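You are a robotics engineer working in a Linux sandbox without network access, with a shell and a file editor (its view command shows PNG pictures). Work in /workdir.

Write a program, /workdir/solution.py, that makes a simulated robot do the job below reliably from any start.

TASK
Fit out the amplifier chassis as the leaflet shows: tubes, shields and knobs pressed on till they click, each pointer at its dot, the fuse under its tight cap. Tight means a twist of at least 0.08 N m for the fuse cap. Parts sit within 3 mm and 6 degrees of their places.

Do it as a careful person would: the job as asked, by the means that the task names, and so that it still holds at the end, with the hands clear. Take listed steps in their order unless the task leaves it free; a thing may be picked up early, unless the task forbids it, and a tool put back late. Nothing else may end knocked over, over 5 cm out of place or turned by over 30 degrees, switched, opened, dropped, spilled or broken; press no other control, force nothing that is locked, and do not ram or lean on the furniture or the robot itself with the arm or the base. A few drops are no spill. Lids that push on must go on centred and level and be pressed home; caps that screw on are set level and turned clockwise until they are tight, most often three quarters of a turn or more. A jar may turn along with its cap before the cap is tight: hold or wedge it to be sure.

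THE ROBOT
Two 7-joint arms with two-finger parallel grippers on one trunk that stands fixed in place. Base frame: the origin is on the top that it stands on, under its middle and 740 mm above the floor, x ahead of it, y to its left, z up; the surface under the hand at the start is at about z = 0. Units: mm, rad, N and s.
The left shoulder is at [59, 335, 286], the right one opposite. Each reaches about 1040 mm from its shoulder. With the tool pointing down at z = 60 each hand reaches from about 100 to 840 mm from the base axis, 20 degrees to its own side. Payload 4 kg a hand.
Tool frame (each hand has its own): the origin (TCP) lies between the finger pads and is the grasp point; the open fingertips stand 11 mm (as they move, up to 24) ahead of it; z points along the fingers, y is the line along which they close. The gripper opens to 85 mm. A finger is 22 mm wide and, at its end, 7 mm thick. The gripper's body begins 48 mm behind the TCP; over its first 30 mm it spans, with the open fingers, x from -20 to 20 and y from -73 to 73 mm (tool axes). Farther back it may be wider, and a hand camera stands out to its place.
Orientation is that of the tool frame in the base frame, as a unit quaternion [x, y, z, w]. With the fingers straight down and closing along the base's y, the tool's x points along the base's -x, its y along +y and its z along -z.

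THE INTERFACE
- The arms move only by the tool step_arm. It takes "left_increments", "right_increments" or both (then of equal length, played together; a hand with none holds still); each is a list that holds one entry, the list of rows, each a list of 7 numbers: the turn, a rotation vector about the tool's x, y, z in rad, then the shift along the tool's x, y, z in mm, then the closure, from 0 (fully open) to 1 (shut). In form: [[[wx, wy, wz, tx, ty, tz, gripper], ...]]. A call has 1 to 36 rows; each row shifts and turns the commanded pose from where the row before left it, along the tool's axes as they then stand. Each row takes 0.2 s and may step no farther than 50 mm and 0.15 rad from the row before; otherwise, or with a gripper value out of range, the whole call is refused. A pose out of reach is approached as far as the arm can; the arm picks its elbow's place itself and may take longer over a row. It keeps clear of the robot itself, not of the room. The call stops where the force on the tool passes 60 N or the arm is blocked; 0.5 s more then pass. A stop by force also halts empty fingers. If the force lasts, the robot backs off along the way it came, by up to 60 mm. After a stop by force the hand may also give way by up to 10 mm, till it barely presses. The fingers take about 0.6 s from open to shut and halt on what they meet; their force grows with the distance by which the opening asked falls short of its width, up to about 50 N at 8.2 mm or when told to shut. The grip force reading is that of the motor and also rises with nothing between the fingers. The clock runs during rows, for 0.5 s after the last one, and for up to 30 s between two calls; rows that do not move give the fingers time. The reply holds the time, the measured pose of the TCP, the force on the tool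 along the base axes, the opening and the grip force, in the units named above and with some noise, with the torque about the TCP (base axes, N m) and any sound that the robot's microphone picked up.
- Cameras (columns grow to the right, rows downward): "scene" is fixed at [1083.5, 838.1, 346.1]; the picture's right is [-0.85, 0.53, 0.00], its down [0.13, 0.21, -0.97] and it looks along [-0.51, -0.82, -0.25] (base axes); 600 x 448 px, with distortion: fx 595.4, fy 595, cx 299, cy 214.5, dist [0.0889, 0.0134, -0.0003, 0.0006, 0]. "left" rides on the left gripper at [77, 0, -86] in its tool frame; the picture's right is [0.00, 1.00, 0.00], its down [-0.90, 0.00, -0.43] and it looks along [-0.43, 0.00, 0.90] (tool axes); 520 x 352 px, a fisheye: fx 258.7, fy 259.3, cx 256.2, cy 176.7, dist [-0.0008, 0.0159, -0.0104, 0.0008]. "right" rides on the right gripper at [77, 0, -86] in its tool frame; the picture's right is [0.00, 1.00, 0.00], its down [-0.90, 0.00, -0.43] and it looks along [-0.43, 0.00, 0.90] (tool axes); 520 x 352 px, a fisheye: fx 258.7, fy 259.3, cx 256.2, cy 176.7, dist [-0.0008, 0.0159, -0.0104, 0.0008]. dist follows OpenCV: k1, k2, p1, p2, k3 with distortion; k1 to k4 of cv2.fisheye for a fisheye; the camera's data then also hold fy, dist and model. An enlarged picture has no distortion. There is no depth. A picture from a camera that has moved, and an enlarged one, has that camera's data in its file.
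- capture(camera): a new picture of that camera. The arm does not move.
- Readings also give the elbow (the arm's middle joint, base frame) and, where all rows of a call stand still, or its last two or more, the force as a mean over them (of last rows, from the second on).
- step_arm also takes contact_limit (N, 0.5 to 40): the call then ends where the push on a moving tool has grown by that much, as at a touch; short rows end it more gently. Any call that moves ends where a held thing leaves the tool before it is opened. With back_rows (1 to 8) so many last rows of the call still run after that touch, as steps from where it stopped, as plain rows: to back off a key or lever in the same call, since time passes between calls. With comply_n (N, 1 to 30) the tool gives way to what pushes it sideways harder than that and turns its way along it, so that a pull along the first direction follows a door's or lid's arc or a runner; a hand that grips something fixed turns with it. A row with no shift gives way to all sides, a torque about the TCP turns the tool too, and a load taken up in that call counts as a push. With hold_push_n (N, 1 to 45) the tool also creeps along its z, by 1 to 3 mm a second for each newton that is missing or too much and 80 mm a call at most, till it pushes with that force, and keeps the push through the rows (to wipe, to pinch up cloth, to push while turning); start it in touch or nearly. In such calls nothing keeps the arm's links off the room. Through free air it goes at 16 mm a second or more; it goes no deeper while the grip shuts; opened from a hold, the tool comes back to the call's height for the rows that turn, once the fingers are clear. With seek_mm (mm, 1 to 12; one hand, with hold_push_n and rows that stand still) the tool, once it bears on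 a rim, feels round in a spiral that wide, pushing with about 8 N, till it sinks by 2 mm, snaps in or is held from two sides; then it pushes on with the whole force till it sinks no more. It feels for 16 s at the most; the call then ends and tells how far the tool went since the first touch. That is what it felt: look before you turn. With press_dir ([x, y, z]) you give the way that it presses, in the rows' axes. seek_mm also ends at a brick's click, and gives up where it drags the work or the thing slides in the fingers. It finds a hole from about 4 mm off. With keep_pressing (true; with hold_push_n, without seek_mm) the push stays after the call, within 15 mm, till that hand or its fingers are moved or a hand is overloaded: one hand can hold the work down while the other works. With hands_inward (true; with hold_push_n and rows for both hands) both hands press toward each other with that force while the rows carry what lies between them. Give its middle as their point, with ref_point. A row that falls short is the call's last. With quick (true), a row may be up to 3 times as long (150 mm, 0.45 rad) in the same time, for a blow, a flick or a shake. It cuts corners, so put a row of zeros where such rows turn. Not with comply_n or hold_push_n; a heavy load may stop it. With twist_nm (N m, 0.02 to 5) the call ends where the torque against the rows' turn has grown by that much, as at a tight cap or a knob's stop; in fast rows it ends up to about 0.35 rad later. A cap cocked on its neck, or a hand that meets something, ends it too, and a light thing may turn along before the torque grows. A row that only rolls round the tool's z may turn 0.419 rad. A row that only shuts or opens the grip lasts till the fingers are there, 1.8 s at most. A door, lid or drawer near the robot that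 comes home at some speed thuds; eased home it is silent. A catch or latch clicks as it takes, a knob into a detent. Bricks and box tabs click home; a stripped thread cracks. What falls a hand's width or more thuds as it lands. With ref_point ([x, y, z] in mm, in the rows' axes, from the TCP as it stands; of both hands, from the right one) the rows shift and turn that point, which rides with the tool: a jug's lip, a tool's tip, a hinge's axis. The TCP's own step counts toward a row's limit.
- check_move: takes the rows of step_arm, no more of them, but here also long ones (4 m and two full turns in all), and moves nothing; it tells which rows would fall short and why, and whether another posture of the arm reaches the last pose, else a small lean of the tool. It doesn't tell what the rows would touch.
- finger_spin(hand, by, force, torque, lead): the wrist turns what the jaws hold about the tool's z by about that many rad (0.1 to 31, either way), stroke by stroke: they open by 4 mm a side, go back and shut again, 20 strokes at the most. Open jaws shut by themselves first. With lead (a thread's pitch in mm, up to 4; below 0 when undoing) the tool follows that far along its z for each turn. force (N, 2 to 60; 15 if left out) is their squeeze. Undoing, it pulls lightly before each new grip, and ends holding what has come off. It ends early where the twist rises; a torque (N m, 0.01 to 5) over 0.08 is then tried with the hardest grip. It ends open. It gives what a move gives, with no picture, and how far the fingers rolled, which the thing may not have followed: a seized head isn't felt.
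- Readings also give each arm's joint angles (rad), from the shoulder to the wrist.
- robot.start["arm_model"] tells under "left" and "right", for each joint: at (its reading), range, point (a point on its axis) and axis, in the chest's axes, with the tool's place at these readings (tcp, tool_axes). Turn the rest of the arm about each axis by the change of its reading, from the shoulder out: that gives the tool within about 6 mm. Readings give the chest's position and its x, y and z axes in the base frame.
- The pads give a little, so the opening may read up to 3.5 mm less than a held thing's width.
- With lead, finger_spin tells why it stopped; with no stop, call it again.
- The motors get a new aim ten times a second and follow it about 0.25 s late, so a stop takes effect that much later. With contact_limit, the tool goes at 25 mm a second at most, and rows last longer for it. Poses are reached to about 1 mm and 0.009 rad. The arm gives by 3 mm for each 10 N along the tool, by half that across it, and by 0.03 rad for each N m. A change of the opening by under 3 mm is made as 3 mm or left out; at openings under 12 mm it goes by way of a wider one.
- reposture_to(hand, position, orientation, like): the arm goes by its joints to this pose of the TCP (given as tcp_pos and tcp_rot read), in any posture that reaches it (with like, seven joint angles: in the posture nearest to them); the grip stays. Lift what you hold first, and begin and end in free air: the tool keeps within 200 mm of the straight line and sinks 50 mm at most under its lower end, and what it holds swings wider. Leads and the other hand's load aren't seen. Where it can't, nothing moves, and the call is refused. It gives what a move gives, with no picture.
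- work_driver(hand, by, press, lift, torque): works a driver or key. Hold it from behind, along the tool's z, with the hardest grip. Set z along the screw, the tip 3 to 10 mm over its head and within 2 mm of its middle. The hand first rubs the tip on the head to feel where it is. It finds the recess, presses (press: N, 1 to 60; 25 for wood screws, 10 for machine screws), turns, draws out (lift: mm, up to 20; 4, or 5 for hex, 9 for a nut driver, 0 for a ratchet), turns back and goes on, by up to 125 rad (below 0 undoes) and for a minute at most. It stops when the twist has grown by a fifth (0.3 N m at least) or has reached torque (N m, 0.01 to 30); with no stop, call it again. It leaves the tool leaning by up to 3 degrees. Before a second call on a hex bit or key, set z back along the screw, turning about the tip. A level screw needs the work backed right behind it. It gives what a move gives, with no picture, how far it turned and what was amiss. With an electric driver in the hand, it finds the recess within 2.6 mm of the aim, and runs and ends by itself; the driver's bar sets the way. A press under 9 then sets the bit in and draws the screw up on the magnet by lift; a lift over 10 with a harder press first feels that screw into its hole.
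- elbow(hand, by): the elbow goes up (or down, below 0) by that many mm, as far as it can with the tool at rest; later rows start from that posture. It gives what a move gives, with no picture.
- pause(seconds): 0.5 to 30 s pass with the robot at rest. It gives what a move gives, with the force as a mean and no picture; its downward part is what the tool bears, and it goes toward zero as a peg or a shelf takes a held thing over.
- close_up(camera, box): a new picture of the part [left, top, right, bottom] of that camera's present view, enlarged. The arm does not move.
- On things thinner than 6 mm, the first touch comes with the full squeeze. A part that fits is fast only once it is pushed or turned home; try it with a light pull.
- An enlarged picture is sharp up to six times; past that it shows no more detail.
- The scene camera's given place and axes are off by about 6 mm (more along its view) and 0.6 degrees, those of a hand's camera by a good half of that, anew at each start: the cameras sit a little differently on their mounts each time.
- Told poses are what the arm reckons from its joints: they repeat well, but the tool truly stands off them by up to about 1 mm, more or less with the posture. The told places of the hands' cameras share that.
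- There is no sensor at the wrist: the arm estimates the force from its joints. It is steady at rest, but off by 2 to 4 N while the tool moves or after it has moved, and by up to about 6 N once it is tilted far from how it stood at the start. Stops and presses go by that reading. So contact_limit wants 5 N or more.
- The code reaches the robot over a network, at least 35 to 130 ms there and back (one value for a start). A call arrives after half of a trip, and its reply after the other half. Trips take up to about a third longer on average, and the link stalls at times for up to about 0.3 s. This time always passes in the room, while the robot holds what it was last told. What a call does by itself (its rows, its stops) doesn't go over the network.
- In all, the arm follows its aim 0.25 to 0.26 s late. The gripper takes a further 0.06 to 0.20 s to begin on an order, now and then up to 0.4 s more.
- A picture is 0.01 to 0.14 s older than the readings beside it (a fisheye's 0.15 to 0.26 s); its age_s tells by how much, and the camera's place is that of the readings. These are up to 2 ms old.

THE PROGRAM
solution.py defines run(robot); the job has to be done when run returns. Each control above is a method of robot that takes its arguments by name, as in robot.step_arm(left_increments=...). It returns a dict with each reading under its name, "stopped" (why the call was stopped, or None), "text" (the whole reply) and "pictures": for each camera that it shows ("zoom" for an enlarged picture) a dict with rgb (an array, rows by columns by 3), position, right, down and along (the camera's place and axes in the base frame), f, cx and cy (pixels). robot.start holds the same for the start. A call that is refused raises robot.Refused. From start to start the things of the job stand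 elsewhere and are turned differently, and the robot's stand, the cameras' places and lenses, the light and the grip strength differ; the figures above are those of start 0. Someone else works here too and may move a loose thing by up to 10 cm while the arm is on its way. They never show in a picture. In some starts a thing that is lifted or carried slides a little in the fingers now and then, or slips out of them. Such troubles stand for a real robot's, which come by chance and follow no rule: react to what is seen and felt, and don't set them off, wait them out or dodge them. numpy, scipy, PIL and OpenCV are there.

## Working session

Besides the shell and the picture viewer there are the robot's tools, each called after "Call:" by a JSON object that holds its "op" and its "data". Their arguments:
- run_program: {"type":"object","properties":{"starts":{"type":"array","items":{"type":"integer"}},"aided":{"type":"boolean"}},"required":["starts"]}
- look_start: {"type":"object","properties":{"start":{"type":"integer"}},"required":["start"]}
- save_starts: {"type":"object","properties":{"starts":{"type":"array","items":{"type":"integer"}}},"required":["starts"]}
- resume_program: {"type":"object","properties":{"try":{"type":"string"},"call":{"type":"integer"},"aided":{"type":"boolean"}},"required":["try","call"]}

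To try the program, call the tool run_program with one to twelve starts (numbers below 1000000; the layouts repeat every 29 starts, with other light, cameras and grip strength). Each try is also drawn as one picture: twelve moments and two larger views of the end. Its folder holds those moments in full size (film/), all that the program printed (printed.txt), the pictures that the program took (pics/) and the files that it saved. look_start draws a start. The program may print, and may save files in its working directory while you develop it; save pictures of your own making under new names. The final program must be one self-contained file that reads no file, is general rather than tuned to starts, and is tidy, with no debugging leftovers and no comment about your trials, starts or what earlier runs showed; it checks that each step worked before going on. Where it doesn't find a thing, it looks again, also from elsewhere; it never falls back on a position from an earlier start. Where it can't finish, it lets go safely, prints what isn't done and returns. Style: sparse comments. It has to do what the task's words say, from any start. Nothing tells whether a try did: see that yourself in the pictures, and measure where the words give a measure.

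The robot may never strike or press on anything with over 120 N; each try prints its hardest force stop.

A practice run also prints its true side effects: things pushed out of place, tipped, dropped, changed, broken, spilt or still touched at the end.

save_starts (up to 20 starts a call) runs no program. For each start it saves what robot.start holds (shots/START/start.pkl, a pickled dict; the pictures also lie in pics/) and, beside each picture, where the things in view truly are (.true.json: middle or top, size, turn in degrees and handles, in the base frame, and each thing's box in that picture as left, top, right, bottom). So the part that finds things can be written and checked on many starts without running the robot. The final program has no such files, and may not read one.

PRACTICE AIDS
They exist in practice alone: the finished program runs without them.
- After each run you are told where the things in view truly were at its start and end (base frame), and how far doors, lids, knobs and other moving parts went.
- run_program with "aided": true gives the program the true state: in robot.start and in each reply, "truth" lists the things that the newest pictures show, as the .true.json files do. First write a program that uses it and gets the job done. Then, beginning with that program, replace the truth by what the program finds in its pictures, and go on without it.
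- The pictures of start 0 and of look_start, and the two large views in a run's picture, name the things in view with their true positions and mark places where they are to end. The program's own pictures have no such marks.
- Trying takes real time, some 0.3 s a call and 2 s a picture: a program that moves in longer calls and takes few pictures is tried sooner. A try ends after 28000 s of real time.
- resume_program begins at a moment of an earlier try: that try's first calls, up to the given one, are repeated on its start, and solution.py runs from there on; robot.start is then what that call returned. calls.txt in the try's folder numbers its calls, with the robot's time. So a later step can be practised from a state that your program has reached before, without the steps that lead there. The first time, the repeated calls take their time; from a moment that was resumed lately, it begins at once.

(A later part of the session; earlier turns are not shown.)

```bash
cd /workdir && cat src/60_plan* src/70_survey*
```

```text
# ---------------------------------------------------------------- planning grasps

LIFT = 50.


@dataclass
class Holds:
    """Ways to hold a part: tool poses in its frame, their costs, and the openings before and after shutting."""
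    tool: Pose
    cost: np.ndarray
    opening: float
    width: float

    def __getitem__(self, index):
        return replace(self, tool=self.tool[index], cost=self.cost[index])

    def ranked(self, extra):
        """The holds that are possible at these extra costs, cheapest first."""
        cost = self.cost + extra
        return replace(self, cost=cost)[np.argsort(cost)[:np.isfinite(cost).sum()]]

    def distinct(self):
        """The first of each set of holds that differ only by a turn about the part's axis."""
        keys = np.c_[self.tool.R[:, 2], self.tool.p[:, 2], norm(self.tool.p[:, :2])].round(1) + 0.
        return self[np.sort(np.unique(keys, axis=0, return_index=True)[1])]


@dataclass
class Plan:
    """Which arm takes a part with which hold, and where to: its seat, or a handier place on the bench."""
    arm: Arm
    part: Part
    hold: Holds
    goal: Pose
    cost: float
    seats: bool


@cache
def side_holds(kind, lying, firm):
    """Holds across the part's axis; firm ones bear the push into a socket."""
    low, high, width = kind.waist
    tip, stations = fingertip(width), np.arange(-12, kind.length + 24, 2 if kind.length < 40 else 4 if firm else 6)
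    if lying:
        side, roll, tilt, station, shy = (
            grid((0, 1), [0], range(30, 76, 5), stations, (0, 3, 6)) if firm else
            grid((0, 1), (0, -12, 12, -20, 20, -27, 27), range(45, 136, 15), stations, (0, 2, 4, 6, 8, 10))).T
        corner = tip * np.sin(np.radians(tilt)) + 11 * np.abs(np.cos(np.radians(tilt)))
        tool = Pose(station[:, None] * UP - (corner - kind.radius + 3.5 + shy)[:, None] * toward(roll),
                    lean(roll + 180 * side, tilt * (1 - 2 * side)))
        cost = np.abs(roll) / 6 + np.abs(tilt - (42 if firm else 90)) / 12
    else:
        azimuths = np.arange(22.5, 360, 45) if kind in KNOBS else np.arange(0, 360, 15)
        azimuth, tilt, station = grid(azimuths, range(-50, 51, 10), stations).T
        tool, cost = Pose(station[:, None] * UP, lean(azimuth, tilt)), np.abs(tilt) / 12
    heights = np.arange(0.5, kind.length)
    x, _, z = np.moveaxis(tool.inverse().apply(heights[:, None] * UP), -1, 0)
    on_pad = (np.abs(x) < 10) & (z < tip - 1) & (z > tip - 36)
    contact = (on_pad & (heights > (low if firm else min(low, 10))) & (heights < high)).sum(1)
    good = (contact >= 7) & ~((np.abs(x) < 21) & (z < -19)).any(1) & ~(firm & on_pad & (heights < low)).any(1)
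    middle = (on_pad * heights).sum(1) / np.maximum(on_pad.sum(1), 1)
    bite = tip - np.where(on_pad, z, tip).min(1)
    cost = cost + 60 / np.maximum(contact, 1) + 15 / np.maximum(bite, 1) + np.abs(middle - kind.length / 2) / (20 if firm else 8)
    return Holds(tool, cost, 2 * kind.radius + 8, width)[good]


@cache
def end_holds(kind):
    """Holds of a lying part by its two ends."""
    side, roll, pitch, skew, aside, shy = grid((-1, 1), range(-36, 37, 9), (0, -6, 6), (0, -7, 7), range(-6, 7, 2), (0, 3)).T
    R = lean(roll, 90 + pitch) @ turn('z', 90 * side + skew)
    depth = fingertip(kind.length) - kind.radius + 3.5 + shy
    tool = Pose(kind.length / 2 * UP - depth[:, None] * R[..., 2] + aside[:, None] * R[..., 0], R)
    cost = 14 + np.abs(roll) / 15 + (np.abs(pitch) + np.abs(skew)) / 4 + np.abs(aside) / 3 + shy / 2
    return Holds(tool, cost, min(kind.length + 12, OPEN), kind.length)


def rise_over(kind):
    """How far over its seat a part is clear of what it goes onto."""
    return 68. if kind is SHIELD else 36.


def strain(arm, tools, holds, solids, rise=LIFT):
    """Cost of coming straight down to each tool pose and gripping there; infinite where that cannot be done."""
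    shape, tools = tools.p.shape[:-1], Pose(tools.p.reshape(-1, 3), tools.R.reshape(-1, 3, 3))
    slack = np.minimum(arm.outline(tools)[2], arm.outline(tools + rise * UP)[2])
    outward = (tools.R[..., 0] * toward(arm.azimuth(tools.p))).sum(-1) + tools.R[:, 2, 0]
    room, live = np.full(len(slack), 12.), np.flatnonzero(slack > 2)
    for gap, height in ((holds.opening, 0), (holds.width, 0), *((holds.opening, rise / n) for n in (1, 2, 5))):
        for some in np.array_split(live, len(live) // 500 + 1):
            room[some] = np.minimum(room[some], arm.room(tools[some] + height * UP, gap, solids))
        live = live[room[live] > 0.5]
    cost = np.full(len(slack), np.inf)
    cost[live] = 16 / room[live] + 60 / np.minimum(slack[live] + 8, 80) + 0.4 * (1 - outward[live].clip(None, 1)) ** 2
    for tool in arm.shunned:
        cost += 25 * ((norm(tools.p - tool.p) < 80) & ((tools.R * tool.R).sum((1, 2)) > 2.85))
    return cost.reshape(shape)


def solvable(arm, tool, rise=LIFT):
    low = arm.solve(tool)
    high = None if low is None else arm.solve(tool + rise * UP)
    return high is not None and np.abs(low - high).max() < 0.7


def pairings(arm, part, holds, goals, extra, solids, seats):
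    """Plans for the holds and goals for which the arm has postures, cheapest first."""
    rise = rise_over(part.kind) if seats else LIFT
    costs = holds.cost[:, None] + extra + strain(arm, goals @ holds.tool[:, None], holds, solids, rise)
    can_pick, misses = cache(lambda i: solvable(arm, part.pose @ holds.tool[i])), 0
    for i, j in zip(*np.unravel_index(np.argsort(costs, None)[:np.isfinite(costs).sum()], costs.shape)):
        if can_pick(i):
            if solvable(arm, goals[j] @ holds.tool[i], rise):
                yield Plan(arm, part, holds[i], goals[j], costs[i, j], seats)
            elif (misses := misses + 1) > 40:
                return


def seatings(kind, seat):
    yaws = np.arange(0, 1 if kind in KNOBS else 360, 10.)
    return seat @ Pose(np.zeros((len(yaws), 3)), turn('z', yaws))


def cheapest(plans):
    return min((plan for plan in plans if plan), key=lambda plan: plan.cost, default=None)


def plan_seating(arm, part, seat, solids):
    holds = side_holds(part.kind, part.lying, True)
    holds = holds.ranked(strain(arm, part.pose @ holds.tool, holds, solids))
    holds = holds if part.kind in KNOBS else holds.distinct()
    return next(pairings(arm, part, holds[:200], seatings(part.kind, seat), 0, solids, True), None)


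def prospects(arm, kind, lying, places, seat, solids):
    """What it would cost the arm to seat a part from each of these places."""
    holds = side_holds(kind, lying, True)
    holds = holds if lying or kind in KNOBS else holds.distinct()
    holds = holds.ranked(strain(arm, seatings(kind, seat) @ holds.tool[:, None], holds, solids, rise_over(kind)).min(1))
    holds = holds[np.sort(np.unique(holds.tool.R[:, 2].round(1) + 0., axis=0, return_index=True)[1])[:5]]
    return (holds.cost[:, None] + strain(arm, places @ holds.tool[:, None], holds, solids)).min(0, initial=np.inf)


def plan_shift(arms, part, seat, bench):
    """Lays a part at a free place from which it can be seated; a short one that has fallen over gets a quarter turn."""
    kind, solids = part.kind, bench.solids(part)
    tilt = part.tilt if kind.length > 30 else max(part.tilt - 90, 0)
    places = bench.free_places(part, tilt)
    places = places[::len(places.p) // 1500 + 1]
    later = np.min([prospects(arm, kind, tilt == 90, places, seat, solids) for arm in arms], 0)
    later += norm(places.p - part.pose.p) / 400
    order = np.argsort(later)[:min(np.isfinite(later).sum(), 120)]
    families = [side_holds(kind, part.tilt > 0, False)] + [end_holds(kind)] * (part.lying and 40 < kind.length < 78)
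    spins, plans = [placed(0, 0, yaw) for yaw in range(0, 360 if part.tilt == 180 else 1, 45)], []
    for arm, holds, spin in itertools.product(arms, families, spins):
        holds = replace(holds, tool=spin @ holds.tool)
        holds = holds.ranked(strain(arm, part.pose @ holds.tool, holds, solids))
        holds = holds[np.sort(np.unique(holds.tool.R.round(1) + 0., axis=0, return_index=True)[1])[:12]]
        options = pairings(arm, part, holds, places[order] @ spin.inverse(), later[order], solids, False)
        plans.append(next((plan for plan in itertools.islice(options, 8)
                           if any(plan_seating(other, Part(kind, plan.goal @ spin), seat, solids) for other in arms)), None))
    return cheapest(plans)


def plan_strokes(arms, cap, solids):
    """The arm, the hold at which a clockwise stroke begins, and the stroke's angle."""
    options, yaws = [], np.arange(0, -360, -15.)
    for arm in arms:
        holds = side_holds(CAP, False, True).distinct()
        tools = (cap.pose - 3 * UP) @ Pose(np.zeros((len(yaws), 3)), turn('z', yaws)) @ holds.tool[:, None]
        costs = np.tile(holds.cost[:, None] + strain(arm, tools, holds, solids), 2)
        for span in (2, 3, 4, 6):
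            worst = np.lib.stride_tricks.sliding_window_view(costs, span + 1, 1).max(-1)[:, :len(yaws)] + 30 / span
            options += [(worst[i, j], span, arm, holds[i], yaws[j]) for i, j in np.argwhere(np.isfinite(worst))]
    for _, span, arm, hold, yaw in sorted(options, key=lambda option: option[0])[:150]:
        hold = replace(hold, tool=placed(0, 0, yaw) @ hold.tool)
        ends = [arm.solve(cap.pose @ placed(0, 0, -angle) @ hold.tool) for angle in (0, 15 * span)]
        if all(end is not None for end in ends) and np.abs(ends[0] - ends[1]).max() < 2.2 and solvable(arm, cap.pose @ hold.tool):
            return arm, hold, 15 * span
    raise Trouble('no way to turn the fuse cap')


def centred(pose, kind, hold):
    """A part's pose in tool axes once the pads have squared it up between them."""
    planned, middle = hold.tool.inverse(), pose.at(0, 0, kind.length / 2) * [1, 0, 1]
    R = turn('y', np.degrees(Rotation.from_matrix(pose.R @ planned.R.T).as_rotvec()[1])) @ planned.R
    return Pose(middle - kind.length / 2 * R[:, 2], R)


# ---------------------------------------------------------------- looking round

SIGHT = unit(vec(0, -0.2, 1))


def unknown(height):
    return [Box(placed(0, 0), (250, 1200), (-1500, 1500), (0, height))]


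UNKNOWN = unknown(285)


class Scout:
    """Moves the hands' cameras about and keeps the picture of the bench up to date."""

    def __init__(self, rig):
        self.rig, self.arms, self.busy = rig, rig.arms, set(rig.arms)
        self.bench, self.sweeps = None, 0

    def solids(self):
        return self.bench.solids() if self.bench and self.bench.clutter else UNKNOWN

    def park(self, arm):
        side = np.sign(arm.shoulder[1])
        arm.travel(Pose(vec(330, 520 * side, 420), lean(30 * side, 10)), self.solids())
        self.busy.discard(arm)

    def use(self, arm):
        for other in self.busy - {arm}:
            self.park(other)
        self.busy.add(arm)

    def vantage(self, arm, target, distance, earlier=(), roll=0., solids=None):
        """Takes the camera to a steep, free view of the target that differs from the earlier ones."""
        solids = solids or self.solids()
        azimuth, tilt, away = grid(range(-60, 61, 15), range(-20, 61, 8), distance * vec(1, 1.2, 1.45, 1.8)).T
        R = lean(arm.azimuth(target) + azimuth, tilt) @ turn('z', roll)
        sight = R @ arm.camera.R @ SIGHT
        eyes = target - away[:, None] * sight
        tools = Pose(eyes - R @ arm.camera.p, R)
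        cost = 3 * away / distance + 8 * (1 + sight[:, 2]) + np.abs(azimuth) / 100
        for view in earlier:
            cost += 4 * np.exp(-(norm(sight - unit(target - view.eye.p)) / 0.3) ** 2)
        live = np.flatnonzero((arm.outline(tools)[2] > 10) & (arm.room(tools, round(arm.gap), solids) > 15))
        if solids is not UNKNOWN:
            area, screens = target + grid((-30, 0, 30), (-30, 0, 30), [0]), self.bench.screens
            cost[live] += [6 - 6 * in_sight(eye, area, screens).mean() for eye in eyes[live]]
        for index in live[np.argsort(cost[live])][:40]:
            q = arm.solve(tools[index])
            if q is not None and abs(q[4]) < 1.2 and (route := arm.route(tools[index], solids)):
                self.use(arm)
                return arm.travel(tools[index], solids, route=route)
        raise Trouble('no place to look from')

    def nearest_arm(self, point):
        return min(self.arms, key=lambda arm: norm(point - arm.shoulder))

    def tall_things(self, chassis):
        """What stands on the chassis and hides its print."""
        fitted = self.bench.with_chassis(chassis) if self.bench else []
        return chassis_solids(chassis)[1:5] + [solid for part in fitted for solid in part.solids]

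    def find_chassis(self):
        left = self.rig.arms[0]
        for y in (260, 0, 520, -250):
            self.vantage(left, vec(700, y, 0), 470)
            wide = left.look()
            rough = spot_chassis(wide)[1]
            self.vantage(left, rough.p, 450)
            close = left.look(rough.p, 260)
            rough = spot_chassis(close)[1]
            frame, share = fit_edges(close, rough, CHASSIS_EDGES, self.tall_things(rough), (9, 6, 4, 2.5, 1.2))
            if share > 0.5:
                return placed(*frame.p[:2], frame.yaw)
        raise Trouble('the chassis is not to be seen')

    def sweep(self):
        """Wide and enlarged views of the bench on both sides of the chassis, each time from other places."""
        wide, close, shift = [], [], 60 * toward(130. * self.sweeps) * bool(self.sweeps)
        self.sweeps += 1
        spots = [(0, 0, 0), (80, 320, 0), (-60, 280, 0), (-190, 370, 0), (-200, 120, 1), (-200, -200, 1),
                 (40, -230, 0), (-110, -260, 0), (20, -440, 0), (-120, -420, 0), (-200, -480, 1)]
        for x, y, overview in spots:
            target = vec(690 + x, self.bench.chassis.p[1] + y, 0) + shift
            arm = self.nearest_arm(target + [0, 60, 0])
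            self.vantage(arm, target, 600 if overview else 450, solids=UNKNOWN)
            wide.append(arm.look())
            if arm.bench_colour is None:
                arm.bench_colour = bench_colour(wide[-1], self.bench.chassis)
            if y and not overview:
                close.append(arm.look(target, 270))
        return wide, close

    def calibrate(self, arm):
        views, chassis = [], self.bench.chassis
        solids = [solid.grown(10) for solid in self.bench.fixtures] + unknown(150 if self.bench.fitted else 100)
        target = chassis.at(15, 0, DECK)
        target[1] += np.clip(arm.shoulder[1] - target[1], -50, 50)
        for distance, roll in ((380, 0), (230, 70), (230, 0), (230, -70), (330, -50), (200, 20)):
            self.vantage(arm, target, distance, roll=roll, solids=solids)
            views.append(arm.look(target, 170))
        return calibrate(arm, views, chassis, self.tall_things(chassis))

    def start(self):
        """Surveys the bench; True once that is done."""
        for arm in self.arms:
            arm.move(arm.aim + max(0, 390 - arm.aim.p[2]) * UP, 40)
        self.bench = bench = Bench(self.find_chassis())
        self.arms = [arm for arm in self.rig.arms if norm(bench.chassis.p - arm.shoulder) < 900] or self.rig.arms
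        wide, close = self.sweep()
        bench.find_leaflets(wide)
        self.measure_chassis()
        self.study(wide, close)
        return True

    def measure_chassis(self):
        frames = [self.calibrate(arm) for arm in self.arms[::-1]]
        self.bench.move_chassis(placed(*np.mean([frame.p[:2] for frame in frames], 0), frames[0].yaw))

    def study(self, wide, close):
        bench = self.bench
        bench.find_leaflets(wide)
        bench.find_rack(close)
        bench.take_stock(close, Sheet((320, 920), bench.chassis.p[1] + vec(-600, 560), 4))
        bench.find_clutter(wide + close)

    def search(self):
        self.study(*self.sweep())

    def examine(self, centre, radius, distance, count):
        """Takes stock round a point from several sides; returns the views."""
        arm, views, bench = self.nearest_arm(centre), [], self.bench
        for _ in range(count):
            self.vantage(arm, centre, distance, views)
            views.append(arm.look(centre, radius + 65))
        if bench.over_rack(centre):
            bench.refit_rack(views)
        sheet = Sheet(*(centre[:2, None] + (radius + 32) * vec(-1, 1)), 4)
        bench.take_stock(views, sheet, lambda part: norm((part.middle - centre)[:2]) < radius)
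        return views

    def look_round(self, point):
        self.examine(vec(*point[:2], 15), 135, 330, 3)

    def inspect(self, part):
        """Looks closely at where the part is believed to be; returns the part of that kind found there, or None."""
        bench, views = self.bench, self.examine(part.middle, 40, 230, 2)
        near = [other for other in bench.of_kind(part.kind) if norm(other.middle - part.middle) < 42]
        found = min(near, key=lambda other: norm(other.middle - part.middle), default=None)
        if found and not bench.in_rack(found):
            found.certainty = part.certainty * round(found.pose.z @ part.pose.z) * found.lying
            refine(views, found, bench.screens)
        return found
```

```bash
cd /workdir && cat dev/hooks.py dev/log.py dev/resume.py off.py ev.py
```

```text
import pickle as _pk
_n=[0];_look=Arm.look
def look(self,*a,**k):
    v=_look(self,*a,**k);_n[0]+=1
    import inspect
    tag=inspect.stack()[1].function
    _pk.dump(dict(pic=v.lens,side=self.side,gap=float(self.reading('finger_gap')),err=self.mount_error,mount=(self.mount.p,self.mount.R),tag=tag,truth=self.rig.last_truth,note=getattr(self.rig,'note',None)),open(f'v{_n[0]:03d}.pkl','wb'))
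    v.n=_n[0]
    return v
Arm.look=look
_call=Rig.call
def call(self,name,**k):
    try: r=_call(self,name,**k)
    except Refusal as e:
        print('  REFUSED',getattr(self,'count',0),np.round(k.get('position',0)),np.round(k.get('like',0),2),self.reply[k.get('hand','left')+'_joint angles'],e);raise
    self.last_truth=r.get('truth');self.count=getattr(self,'count',0)+1
    extra=[l[:160] for l in r['text'].split('\n') if not l.startswith(('left_','right_','time','chest','taken')) and 'joints allow' not in l and 'times; it' not in l]
    if name in('step_arm','reposture_to','finger_spin'):
        h=k.get('hand') or ('left' if 'left_increments' in k else 'right');a=self.arms[h=='right']
        q=r[h+'_joint angles']
        with open('moves.txt','a') as f: print(self.count,name[:4],h[0],r['time'],r[h+'_tcp_pos'],'e',(a.pose.p-(a.aim.p if name=='step_arm' else k.get('position',a.aim.p))).round(1).tolist(),'F',r[h+'_contact_force'],'Mz',round(float(a.pose.z@r[h+'_moment']),2),'gap',r[h+'_finger_gap'],'q',[round(x,1) for x in q],('dq',round(float(np.abs(np.subtract(q,k['like'])).max()),2)) if 'like' in k else '',extra or '',file=f)
    extra=[e[:70] for e in extra if 'changed by as much' not in e and 'snap' not in e and 'sank and' not in e and 'push on' not in e]
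    if extra: print('  call',self.count,extra)
    return r
Rig.call=call

_MODEL={'left': {'at': [-0.13701, 0.27576, -0.68836, 1.57813, 0.17733, 1.35228, 2.5693], 'range': [[-3.05433, 3.05433], [-2.19911, 2.19911], [-3.05433, 3.05433], [0.03491, 2.53073], [-3.05433, 3.05433], [-2.04204, 2.04204], [-3.05433, 3.05433]], 'point': [[60.0, 330.0, -128.3], [59.3, 335.3, 0.0], [115.1, 349.5, 202.5], [168.7, 351.9, 406.0], [336.6, 236.4, 361.8], [423.5, 180.3, 338.8], [423.2, 180.1, 171.3]], 'axis': [[0.0, 0.0, -1.0], [-0.1365, 0.9906, 0.0], [0.2697, 0.0372, 0.9622], [0.5001, 0.8485, -0.1729], [0.8209, -0.5281, -0.2173], [0.5409, 0.8411, -0.0007], [-0.0008, -0.0003, -1.0]], 'slides': [False, False, False, False, False, False, False], 'tcp': [423.1, 180.1, 29.3], 'tool_axes': [[-1.0, -0.0008, 0.0008], [-0.0008, 1.0, -0.0003], [-0.0008, -0.0003, -1.0]]}, 'right': {'at': [-0.13596, 0.27088, -0.72955, 1.40098, 0.17959, 1.53694, 2.56075], 'range': [[-3.05433, 3.05433], [-2.19911, 2.19911], [-3.05433, 3.05433], [0.03491, 2.53073], [-3.05433, 3.05433], [-2.04204, 2.04204], [-3.05433, 3.05433]], 'point': [[60.0, -330.0, -128.3], [59.3, -335.3, 0.0], [114.2, -349.3, 202.7], [166.5, -351.6, 406.6], [337.2, -232.0, 400.7], [425.6, -173.7, 397.1], [425.6, -173.6, 229.7]], 'axis': [[0.0, 0.0, 1.0], [0.1355, 0.9908, 0.0], [-0.2651, 0.0363, -0.9635], [-0.5352, 0.8257, 0.1783], [-0.8353, -0.5487, 0.0337], [-0.5491, 0.8358, -0.0002], [-0.0003, 0.0001, 1.0]], 'slides': [False, False, False, False, False, False, False], 'tcp': [425.6, -173.6, 87.6], 'tool_axes': [[-1.0, -0.0005, -0.0003], [-0.0005, 1.0, -0.0001], [0.0003, -0.0001, -1.0]]}}
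_init=Rig.__init__
def init(self,robot):
    self.last_truth=robot.start.get('truth')
    if robot.start['time']>0:
        st=dict(robot.pause(seconds=0.5));st['arm_model']=_MODEL
        st['pictures']={s:robot.capture(camera=s)['pictures'][s] for s in('left','right')}
        robot.start=st;self.resumed=True
    _init(self,robot)
    if hasattr(self,'resumed'):
        for a in self.arms: a.opening=0. if a.reading('grasp_force')>20 else float(min(85,a.reading('finger_gap')))
Rig.__init__=init
import builtins as _b,time as _time
def print(*a,**k):
    if 'file' in k: return _b.print(*a,**k)
    with open('log.txt','a') as f: _b.print(*a,file=f)
    if str(a[0]).startswith(('Trying','Stopped','All','While')): _b.print(str(a[0])[:110])
def _true(rig,kind,near):
    names={'fuse':'cartridge fuse'};n=names.get(kind.name,kind.name.replace(' knob',' pointer knob'))
    L=[t for t in rig.last_truth or [] if t['name']==n]
    return min(L,key=lambda t:norm(vec(*t['centre'])-near),default=None)
def _err(f,label,pose,kind):
    m=pose.at(0,0,kind.length/2);t=_true(f.rig,kind,m)
    if t:
        e=t['centre']-m;tl=np.degrees(np.arccos(pose.z[2].clip(-1,1)));yw=round(wrap(t['yaw']+90-pose.yaw)) if kind in KNOBS else 0
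        print(f'   [{label}]',kind.name,e.round(1),'tilt',t['tilt'],'/',round(float(tl),1),'yaw',yw,'!!' if norm(e)>3.2 or abs(t['tilt']-tl)>3 or abs(yw)>4 else '')
def _note(self,p): self.rig.note=(p.kind.name,p.pose.p.tolist(),p.pose.R.tolist())
_confirm=Fitter.confirm
def confirm(self,arm,part):
    _note(self,part);_err(self,'pick',part.pose,part.kind);_confirm(self,arm,part);self.rig.note=None
Fitter.confirm=confirm
_take=Fitter.take
def take(self,plan):
    print(' ',self.rig.count,plan.part.kind.name,plan.arm.side,'seat' if plan.seats else f'shift to {plan.goal.p[:2].round()}',plan.part.middle.round(),plan.part.tilt,'cost',round(plan.cost),'score',round(plan.part.score,2));return _take(self,plan)
Fitter.take=take
_carry=Fitter.carry
def carry(self,goal,h):
    _carry(self,goal,h);p=self.load();_err(self,'held',p.pose,p.kind);_note(self,p)
Fitter.carry=carry
_let=Fitter.let_go
def let_go(self,pose,parts):
    print('   release off',(self.load().pose.p-pose.p).round(1));return _let(self,pose,parts)
Fitter.let_go=let_go
_feel=Arm.feel_for_hole
def feel(self,w):
    z=self.pose.p[2];r=_feel(self,w);print('   SEEK',self.rig.count,w,r);return r
Arm.feel_for_hole=feel
_follow=Arm.follow
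def follow(self,poses,still=0,**o):
    y=self.pose.yaw;r=_follow(self,poses,still,**o)
    if 'twist_nm' in o: print('   stroke',round(wrap(y-self.pose.yaw)),r,self.reading('moment'),[(t['centre'][2],t['yaw']) for t in self.rig.last_truth or [] if t['name']=='fuse cap'])
    return r
Arm.follow=follow
_recover=Fitter.recover
def recover(self):
    p=self.held and not self.gripping() and self.load()
    if p: print('   DROP',self.rig.count,p.kind.name,'from',self.held.part.middle.round(),'at',p.middle.round(),'seats',self.held.seats)
    _recover(self)
    if p: print('   dropped now',[(t['centre'],t['tilt']) for t in [_true(self.rig,p.kind,p.middle*[1,1,0])] if t],'seen',[(q.middle.round().tolist(),q.tilt,round(float(q.score),2)) for q in self.bench.of_kind(p.kind)])
Fitter.recover=recover
_fit=Fitter.advance;_last=[None]
def advance(self,n):
    self.rig.note=None
    if n<len(self.bench.fitted)-1: return True
    if n!=_last[0]: print(f'== {STEPS[n].kind.name} call {self.rig.count} cpu {_time.process_time():.0f}')
    _last[0]=n
    return _fit(self,n)
Fitter.advance=advance
def _dump(self,name):
    b=self.bench;P=lambda p:(p.p,p.R)
    _pk.dump(dict(chassis=P(b.chassis),rack=P(b.rack),leaflets=[P(f) for f in b.leaflets],away=b.clutter[0].away.astype('f4'),origin=b.sheet.origin,top=b.top,bare=b.bare,stand=b.stand,foreign=b.foreign,fallen=[k.name for k in b.fallen],
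        loose=[(p.kind.name,P(p.pose),p.score,p.area) for p in b.loose],fitted=[(p.kind.name,P(p.pose),1,0) for p in b.fitted],
        arms=[(a.side,a.mount_error,a.bench_colour,P(a.mount)) for a in self.arms],call=self.rig.count,n=_n[0]),open(name,'wb'))
_choose=Fitter.choose
def choose(self,step):
    _dump(self,f's{self.rig.count:04d}.pkl');return _choose(self,step)
Fitter.choose=choose
_inspect=Fitter.inspect
def inspect(self,part):
    _note(self,part);r=_inspect(self,part);self.rig.note=None
    if r is None: print('   not confirmed',part.kind.name,part.middle.round(),round(part.score,2),'view',_n[0],[(p.kind.name,p.middle.round(),round(p.score,2)) for p in self.bench.loose if norm(p.middle-part.middle)<60])
    return r
Fitter.inspect=inspect
_search=Fitter.search
def search(self):
    print('   SEARCH',self.rig.count,_n[0]);_search(self)
Fitter.search=search
import os
_RES=open('/workdir/dev/res.txt').read().split()
def _start(self):
    d=_pk.load(open(_RES[0],'rb'));KN={k.name:k for k in (RECTIFIER,POWER,PREAMP,SHIELD,FUSE,CAP,*KNOBS)}
    b=self.bench=Bench(Pose(*d['chassis']));b.sheet=Sheet((200,1000),d['origin'][1]+vec(0,1400-1e-3),4)
    b.rack=Pose(*d['rack']);b.leaflets=[Pose(*x) for x in d['leaflets']];b.top,b.bare,b.stand=d['top'],d['bare'],d['stand']
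    b.clutter=[Clutter(b.sheet,d['away']<1)]
    b.loose,b.fitted=([Part(KN[n],Pose(*p),sc,a) for n,p,sc,a in d[k]] for k in('loose','fitted'))
    b.foreign=d.get('foreign',(b.sheet.xy[...,0]<380));b.fallen={KN[n] for n in d.get('fallen',[])};self.sweeps=1
    self.arms=[]
    for side,err,col,m in d['arms']:
        a=self.rig.arms[side=='right'];a.mount_error,a.bench_colour,a.mount=err,col,Pose(*m);self.arms.append(a)
    self.busy={a for a in self.arms if a.pose.p[2]<400};self.rig.count=d['call']+3
    return True
Fitter.start=_start
STEPS[:]=STEPS[:len(_pk.load(open(_RES[0],'rb'))['fitted'])+(int(_RES[1]) if len(_RES)>1 else 99)]
import pickle,glob,json,numpy as np,cv2,types,os
from core import *
from mont import mont
np.set_printoptions(precision=2,suppress=True,linewidth=200)
class FakeRobot:
    class Refused(Exception): pass
    def __init__(s,start): s.start=start
def rig_of(s):
    return Rig(FakeRobot(pickle.load(open(f'/workdir/shots/{s%29}/start.pkl','rb'))))
def load_view(f,rig,own_err=False):
    d=pickle.load(open(f,'rb'));arm=rig.arms[d['side']=='right']
    rig.reply=dict(rig.reply);rig.reply[d['side']+'_finger_gap']=d['gap']
    if own_err: arm.mount_error=d['err']
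    v=View(d['pic'],arm);v.d=d;v.name=f;return v
def views(s,rig=None):
    rig=rig or rig_of(s)
    return rig,[load_view(f,rig) for f in sorted(glob.glob(f'/workdir/ds/{s}/v*.pkl'))]
def truth(s):
    out={}
    L=[t for f in sorted(glob.glob(f'/workdir/ds/{s}/v*.pkl')) for t in pickle.load(open(f,'rb'))['truth'] or []]
    for t in L: out[(t['name'],tuple(t['centre']))]=t
    return list(out.values())
def true_chassis(s):
    t=[t for t in truth(s) if 'chassis' in t['name']][0]
    return placed(*t['centre'][:2],t['yaw']-90)@placed(1.2,0)
def bgr(v): return np.ascontiguousarray(v.lens['rgb'][...,::-1]).copy()
def draw_pts(im,v,P,c=(0,255,0),k=1):
    for q in v.project(np.array(P,float).reshape(-1,3)):
        if np.isfinite(q).all() and np.abs(q).max()<3000: cv2.circle(im,tuple(int(x) for x in np.round((q+.5)*k-.5)),0,c,-1)
def draw_box(im,v,b,c=(0,255,0),k=1):
    C=b.corners()
    for i in range(8):
        for j in (1,2,4):
            if not i&j: draw_pts(im,v,np.linspace(C[i],C[i|j],40),c,k)
ERRS=pickle.load(open('/workdir/errs.pkl','rb')) if os.path.exists('/workdir/errs.pkl') else {}
def setup(s):
    rig,V=views(s);C=true_chassis(s)
    for a in rig.arms:
        a.mount_error=ERRS.get((s,a.side),np.zeros(6))
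        mine=[v for v in V if v.arm is a]
        if mine: a.bench_colour=bench_colour(mine[0],C)
    return rig,V,C
KINDS={'rectifier tube':RECTIFIER,'power tube':POWER,'preamp tube':PREAMP,'tube shield':SHIELD,'cartridge fuse':FUSE,'fuse cap':CAP,'red pointer knob':RED,'black pointer knob':BLACK,'cream pointer knob':CREAM}
def true_parts(s):
    out=[]
    for t in truth(s):
        k=KINDS.get(t['name'])
        if k: 
            c=np.array(t['centre'])
            if not any(o[0] is k and norm(o[1]-c)<8 for o in out): out.append((k,c,k.length>40 and c[2]<20,t))
    return out
def replay(d):
    s=int(d.rstrip('/').split('start')[-1]);rig=rig_of(s)
    V=[load_view(f,rig) for f in sorted(glob.glob(d+'/v*.pkl'))]
    for v in V:
        v.arm.mount=Pose(*v.d['mount'])
    C=true_chassis(s%29)
    for a in rig.arms:
        mine=[v for v in V if v.arm is a and v.d['tag']=='sweep']
        if mine:
            a.bench_colour=bench_colour(mine[0],C)
            later=[v for v in V if v.arm is a and v.d['err'].any()]
            if later: a.mount_error=later[0].d['err']
            else: calibrate(a,[v for v in V if v.arm is a and v.d['tag']=='calibrate'],C,chassis_solids(C)[1:5])
    S=[v for v in V if v.d['tag']=='sweep' and not v.d['err'].any()]
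    return s,rig,V,C,[v for v in S if v.lens.get('model')=='fisheye'],[v for v in S if v.lens.get('model')!='fisheye']
KN={k.name:k for k in KINDS.values()}
def load_state(f):
    d=pickle.load(open(f,'rb'));s=int(f.split('start')[-1].split('/')[0]);rig=rig_of(s);F=Fitter(rig)
    b=F.bench=Bench(Pose(*d['chassis']));b.sheet=Sheet((200,1000),d['origin'][1]+vec(0,1400-1e-3),4)
    b.rack=Pose(*d['rack']);b.leaflets=[Pose(*x) for x in d['leaflets']];b.top,b.bare,b.stand=d['top'],d['bare'],d['stand']
    b.clutter=[Clutter(b.sheet,d['away']<1)]
    b.loose,b.fitted=([Part(KN[n],Pose(*p),sc,a) for n,p,sc,a in d[k]] for k in('loose','fitted'))
    b.foreign=d.get('foreign',(b.sheet.xy[...,0]<380));b.fallen={KN[n] for n in d.get('fallen',[])}
    F.arms=[]
    for side,err,col,m in d['arms']:
        a=rig.arms[side=='right'];a.mount_error,a.bench_colour,a.mount=err,col,Pose(*m);F.arms.append(a)
    F.d=d;return F
def put(arm,tool,gap=85.):
    r=arm.rig.reply=dict(arm.rig.reply);q=arm.solve(tool)
    r[arm.side+'_tcp_pos']=tool.p;r[arm.side+'_tcp_rot']=Rotation.from_matrix(tool.R).as_quat();r[arm.side+'_joint angles']=q;r[arm.side+'_finger_gap']=gap;arm.aim=tool
def noted(v):
    n=v.d['note'];return n and Part(KN[n[0]],Pose(np.array(n[1]),np.array(n[2])))
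def truth_near(v,p,r=10):
    n={'fuse':'cartridge fuse'}.get(p.kind.name,p.kind.name.replace(' knob',' pointer knob'))
    T=[t for t in v.d['truth'] or [] if t['name']==n and norm(np.array(t['centre'])-p.middle)<r];return T[0] if T else None
"""short event list of runs"""
import sys,glob,re
for d in sys.argv[1:]:
    L=open(d+'/log.txt').read().splitlines();print('#',d,len([l for l in L if l.startswith('==')]),'steps; shifts',len([l for l in L if 'shift to' in l]),'seeks',len([l for l in L if 'SEEK' in l]),'refused',len([l for l in L if 'REFUSED' in l]),'strokes',sum(int(l.split()[1]) for l in L if 'stroke' in l),[l for l in L if l.startswith('==')][-1:])
    for l in L:
        if re.search(r'!!|DROP|dropped|SEARCH|not conf|Trying|Stopped|SEEK.*False|stopped \(|heard',l) and 'twist' not in l: print('   ',l.strip()[:170])
```

```bash
cd /workdir && grep -n "fuse cap" runs/030_start15/log.txt | head; sed -n '/== fuse cap/,$p' runs/030_start15/log.txt | head -30 | cut -c1-200; grep -n "first touch" runs/030_start15/moves.txt | cut -c1-420
```

```text
73:== fuse cap call 426 cpu 53
74:  432 fuse cap left seat [712. 794.  12.] 0 cost 14 score 0.74
75:   [pick] fuse cap [-0.5  0.5  0. ] tilt 0 / 0.0 yaw 0 
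76:   [held] fuse cap [ 0.1 -0.  -0.5] tilt 0 / 0.1 yaw 0 
83:Trying again: the fuse cap would not go in.
98:Stopped: the arm was held up on its way. Not done: fuse cap, red knob, black knob, black knob, cream knob.
== fuse cap call 426 cpu 53
  432 fuse cap left seat [712. 794.  12.] 0 cost 14 score 0.74
   [pick] fuse cap [-0.5  0.5  0. ] tilt 0 / 0.0 yaw 0 
   [held] fuse cap [ 0.1 -0.  -0.5] tilt 0 / 0.1 yaw 0 
  call 447 ['the left tool went since the first touch: [-0.5, 0.2, -0.4]']
   SEEK 449 5 False
  call 451 ['the left tool went since the first touch: [-0.2, -0.1, -0.2]']
   SEEK 453 7 False
  call 455 ['the left tool went since the first touch: [-0.4, 0.0, -0.2]']
   SEEK 457 10 False
Trying again: the fuse cap would not go in.
  call 459 ['heard: thud, thud']
Trying again: the arm was held up on its way.
Trying again: the arm was held up on its way.
Trying again: the arm was held up on its way.
Trying again: the arm was held up on its way.
Trying again: the arm was held up on its way.
Trying again: the arm was held up on its way.
Trying again: the arm was held up on its way.
Trying again: the arm was held up on its way.
Trying again: the arm was held up on its way.
Trying again: the arm was held up on its way.
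Trying again: the arm was held up on its way.
Trying again: the arm was held up on its way.
Trying again: the arm was held up on its way.
Stopped: the arm was held up on its way. Not done: fuse cap, red knob, black knob, black knob, cream knob.
While withdrawing: the arm was held up on its way.
   release off [0. 0. 0.]
63:93 step l 153.8 [523.8, 430.7, 119.9] e [-1.0, 0.9, -9.1] F [0.2, 1.2, 3.1] Mz -0.0 gap 28.4 q [-0.8, 0.9, -0.0, 1.6, -0.9, 1.4, 2.6]  ['the left tool went since the first touch: [-1.1, 0.9, -9.0]', 'stopped in row 3 (left hand): it sank and bears again, or is held from two sides; the commanded pose is now the measured one']
138:179 step l 306.3 [533.2, 549.4, 126.6] e [0.3, 1.9, -10.4] F [0.0, 2.3, 1.2] Mz 0.14 gap 28.4 q [-0.7, 1.0, 0.0, 1.0, -0.5, 1.6, -0.7]  ['the left tool went since the first touch: [-0.1, 1.0, -1.2]', 'heard: snap', 'stopped in row 3 (left hand): it sank and bears again, or is held from two sides; the commanded pose is now the measured one']
185:234 step l 410.4 [589.7, 506.9, 105.3] e [-0.2, 1.0, -0.1] F [3.0, -1.9, 4.2] Mz 0.05 gap 21.1 q [-0.3, 0.8, 0.0, 1.4, -0.0, 1.0, 0.4]  ['the left tool went since the first touch: [-0.6, 0.9, 0.0]']
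191:240 step l 424.4 [588.5, 506.1, 105.5] e [-1.7, 0.1, 0.1] F [1.3, 2.2, -0.7] Mz 0.01 gap 21.1 q [-0.3, 0.8, 0.0, 1.4, -0.0, 0.9, 0.4]  ['the left tool went since the first touch: [-1.8, -0.1, 0.2]', 'stopped in row 3 (left hand): it sank and bears again, or is held from two sides; the commanded pose is now the measured one']
246:303 step l 518.5 [587.4, 446.7, 102.5] e [-0.3, 0.8, -6.6] F [-0.2, 0.7, 1.5] Mz 0.01 gap 29.7 q [-0.2, 0.7, -0.0, 1.4, -0.0, 0.9, -0.0]  ['the left tool went since the first touch: [-0.8, 1.0, -6.4]', 'stopped in row 3 (left hand): it sank and bears again, or is held from two sides; the commanded pose is now the measured one']
273:334 step l 570.2 [588.6, 507.1, 106.6] e [-1.2, 1.6, -6.3] F [-0.8, -0.9, 1.2] Mz 0.13 gap 29.9 q [-0.4, 0.7, -0.0, 1.6, -0.1, 0.8, 0.7]  ['the left tool went since the first touch: [-0.9, 1.7, -6.4]', 'stopped in row 3 (left hand): it sank and bears again, or is held from two sides; the commanded pose is now the measured one']
325:393 step l 675.3 [596.9, 555.2, 118.2] e [1.6, 0.8, -6.8] F [0.5, 0.6, 1.5] Mz -0.13 gap 29.3 q [-0.1, 0.9, 0.0, 1.2, 0.6, 1.2, 1.1]  ['the left tool went since the first touch: [1.5, 0.7, -6.7]', 'stopped in row 3 (left hand): it sank and bears again, or is held from two sides; the commanded pose is now the measured one']
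371:447 step l 773.2 [594.2, 350.8, 106.0] e [-0.8, 0.2, -0.3] F [5.8, 1.1, 9.2] Mz -0.02 gap 25.5 q [-0.2, 0.6, -0.1, 1.9, -0.4, 0.4, 0.9]  ['the left tool went since the first touch: [-0.5, 0.2, -0.4]']
375:451 step l 794.2 [586.6, 349.0, 105.9] e [-0.4, -0.1, -0.1] F [6.2, 2.5, 5.8] Mz 0.12 gap 25.3 q [-0.2, 0.6, -0.1, 1.9, -0.3, 0.4, 0.8]  ['the left tool went since the first touch: [-0.2, -0.1, -0.2]']
379:455 step l 815.2 [577.0, 347.1, 105.6] e [-0.6, 0.1, -0.3] F [-0.9, 0.8, 8.8] Mz 0.09 gap 25.3 q [-0.3, 0.6, -0.1, 1.9, -0.3, 0.4, 0.8]  ['the left tool went since the first touch: [-0.4, 0.0, -0.2]']
```

```bash
cd /workdir && for d in runs/028_* runs/029_* runs/030_*; do n=$(sed -n '/== fuse cap/,/== red/p' $d/log.txt | grep SEEK | awk '{print $2}' | tr '\n' ' '); echo "$d cap seeks: $n $(sed -n '/== fuse cap/,/== red/p' $d/log.txt | grep -E 'held\]|release' | tr '\n' ' ' | cut -c1-200)"; done; grep -h "first touch" runs/030_start1[34]/moves.txt | cut -c1-30,130-520 | head -12
```

```text
runs/028_start0 cap seeks: 567     [held] fuse cap [ 1.3 -0.7 -0.3] tilt 0 / 0.2 yaw 0     release off [ 0.2  0.9 -0.3] 
runs/028_start1 cap seeks:     [held] fuse cap [-0.1  0.2  0. ] tilt 0 / 0.1 yaw 0     release off [ 0.5 -0.   0.3] 
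runs/028_start2 cap seeks: 552     [held] fuse cap [-1.4 -0.3 -0. ] tilt 0 / 0.2 yaw 0     release off [0.5 0.  0.1] 
runs/028_start3 cap seeks:  
runs/028_start4 cap seeks:  
runs/028_start5 cap seeks: 649     [held] fuse cap [0.4 1.2 0.2] tilt 0 / 0.2 yaw 0     release off [ 0.7 -1.   0. ] 
runs/029_start10 cap seeks:     [held] fuse cap [-1.   0.1 -0.5] tilt 0 / 0.1 yaw 0     release off [ 1.1 -0.6  0.3] 
runs/029_start11 cap seeks:  
runs/029_start12 cap seeks: 616 620     [held] fuse cap [ 0.7 -0.5  0.4] tilt 0 / 0.1 yaw 0     release off [-0.5  0.8  0.3] 
runs/029_start3 cap seeks:     [held] fuse cap [ 0.9 -0.1  0.1] tilt 0 / 0.2 yaw 0     release off [-0.5 -0.   0.7] 
runs/029_start4 cap seeks:  
runs/029_start6 cap seeks: 559     [held] fuse cap [ 0.1  0.4 -0.4] tilt 1 / 0.2 yaw 0     release off [-0.2 -1.2  0.3] 
runs/029_start7 cap seeks:  
runs/029_start8 cap seeks:     [held] fuse cap [-1.4  4.3  3.4] tilt 6 / 0.3 yaw 0 !!    release off [ 0.5 -0.6  0.3] 
runs/030_start13 cap seeks: 572     [held] fuse cap [1.4 0.4 2.8] tilt 2 / 0.1 yaw 0     release off [-1.1 -0.7 -2.2] 
runs/030_start14 cap seeks: 623 625     [held] fuse cap [-1.4  1.5 -0.1] tilt 0 / 0.1 yaw 0     release off [ 0.6 -0.5  0.1] 
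runs/030_start15 cap seeks: 449 453 457     [held] fuse cap [ 0.1 -0.  -0.5] tilt 0 / 0.1 yaw 0     release off [0. 0. 0.] 
runs/030_start16 cap seeks: 513 517     [held] fuse cap [0.  1.2 0.6] tilt 0 / 0.2 yaw 0     release off [ 0.4 -0.5 -0.6] 
runs/030_start17 cap seeks: 736     [held] fuse cap [-0.8  0.6  1.9] tilt 3 / 0.2 yaw 0     release off [ 1.  -0.3 -1.1] 
runs/030_start18 cap seeks: 520     [held] fuse cap [0.8 0.5 0.2] tilt 0 / 0.0 yaw 0     release off [-0.  -0.3  0.2] 
runs/030_start19 cap seeks: 478 484 488     [held] fuse cap [-0.4 -0.1  0.1] tilt 0 / 0.2 yaw 0     release off [-0.8  0.3 -0.7] 
runs/030_start20 cap seeks: 567     [held] fuse cap [-0.3  1.3  0.4] tilt 0 / 0.0 yaw 0     release off [ 0.2 -0.3  0.2] 
281 step l 495.9 [609.1, 443.69, 0.1]  ['the left tool went since the first touch: [-1.3, -0.4, -1.1]', 'heard: snap', 'stopped in row 3 (left hand): it sank and bears again, or is held from two sides; the commanded pose is now the measured one']
337 step l 593.2 [614.4, 488.10]  ['the left tool went since the first touch: [0.2, -1.1, -7.2]', 'heard: snap', 'stopped in row 3 (left hand): it sank and bears again, or is held from two sides; the commanded pose is now the measured one']
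572 step l 1014.3 [621.0, 288. 1.7, 2.5]  ['the left tool went since the first touch: [-1.1, -0.8, -4.0]', 'stopped in row 3 (left hand): it sank and bears again, or is held from two sides; the commanded pose is now the measured one']
698 step l 1231.7 [667.2, 324.8, -0.5]  ['the left tool went since the first touch: [-0.8, 0.0, -10.1]', 'stopped in row 3 (left hand): it sank and bears again, or is held from two sides; the commanded pose is now the measured one']
287 step r 506.8 [701.6, 39.5,-0.7]  ['the right tool went since the first touch: [-1.0, -0.3, -1.2]', 'heard: snap', 'stopped in row 3 (right hand): it sank and bears again, or is held from two sides; the commanded pose is now the measured one']
441 step r 787.3 [704.2, 23.9, 1.9]  ['the right tool went since the first touch: [-1.1, -1.4, -7.0]', 'stopped in row 3 (right hand): it sank and bears again, or is held from two sides; the commanded pose is now the measured one']
621 step l 1121.2 [712.6, -55..4]  ['the left tool went since the first touch: [-0.3, 0.0, -0.1]']
625 step l 1135.3 [712.4, -55. -0.3]  ['the left tool went since the first touch: [-0.6, 0.3, 0.0]', 'stopped in row 3 (left hand): it sank and bears again, or is held from two sides; the commanded pose is now the measured one']
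803 step l 1405.7 [758.2, -20.-0.1]  ['the left tool went since the first touch: [-0.7, 0.7, 0.2]', 'stopped in row 3 (left hand): it sank and bears again, or is held from two sides; the commanded pose is now the measured one']
919 step l 1603.8 [757.7, 99.80.1]  ['the left tool went since the first touch: [-0.5, 0.5, 0.2]', 'stopped in row 3 (left hand): it sank and bears again, or is held from two sides; the commanded pose is now the measured one']
```

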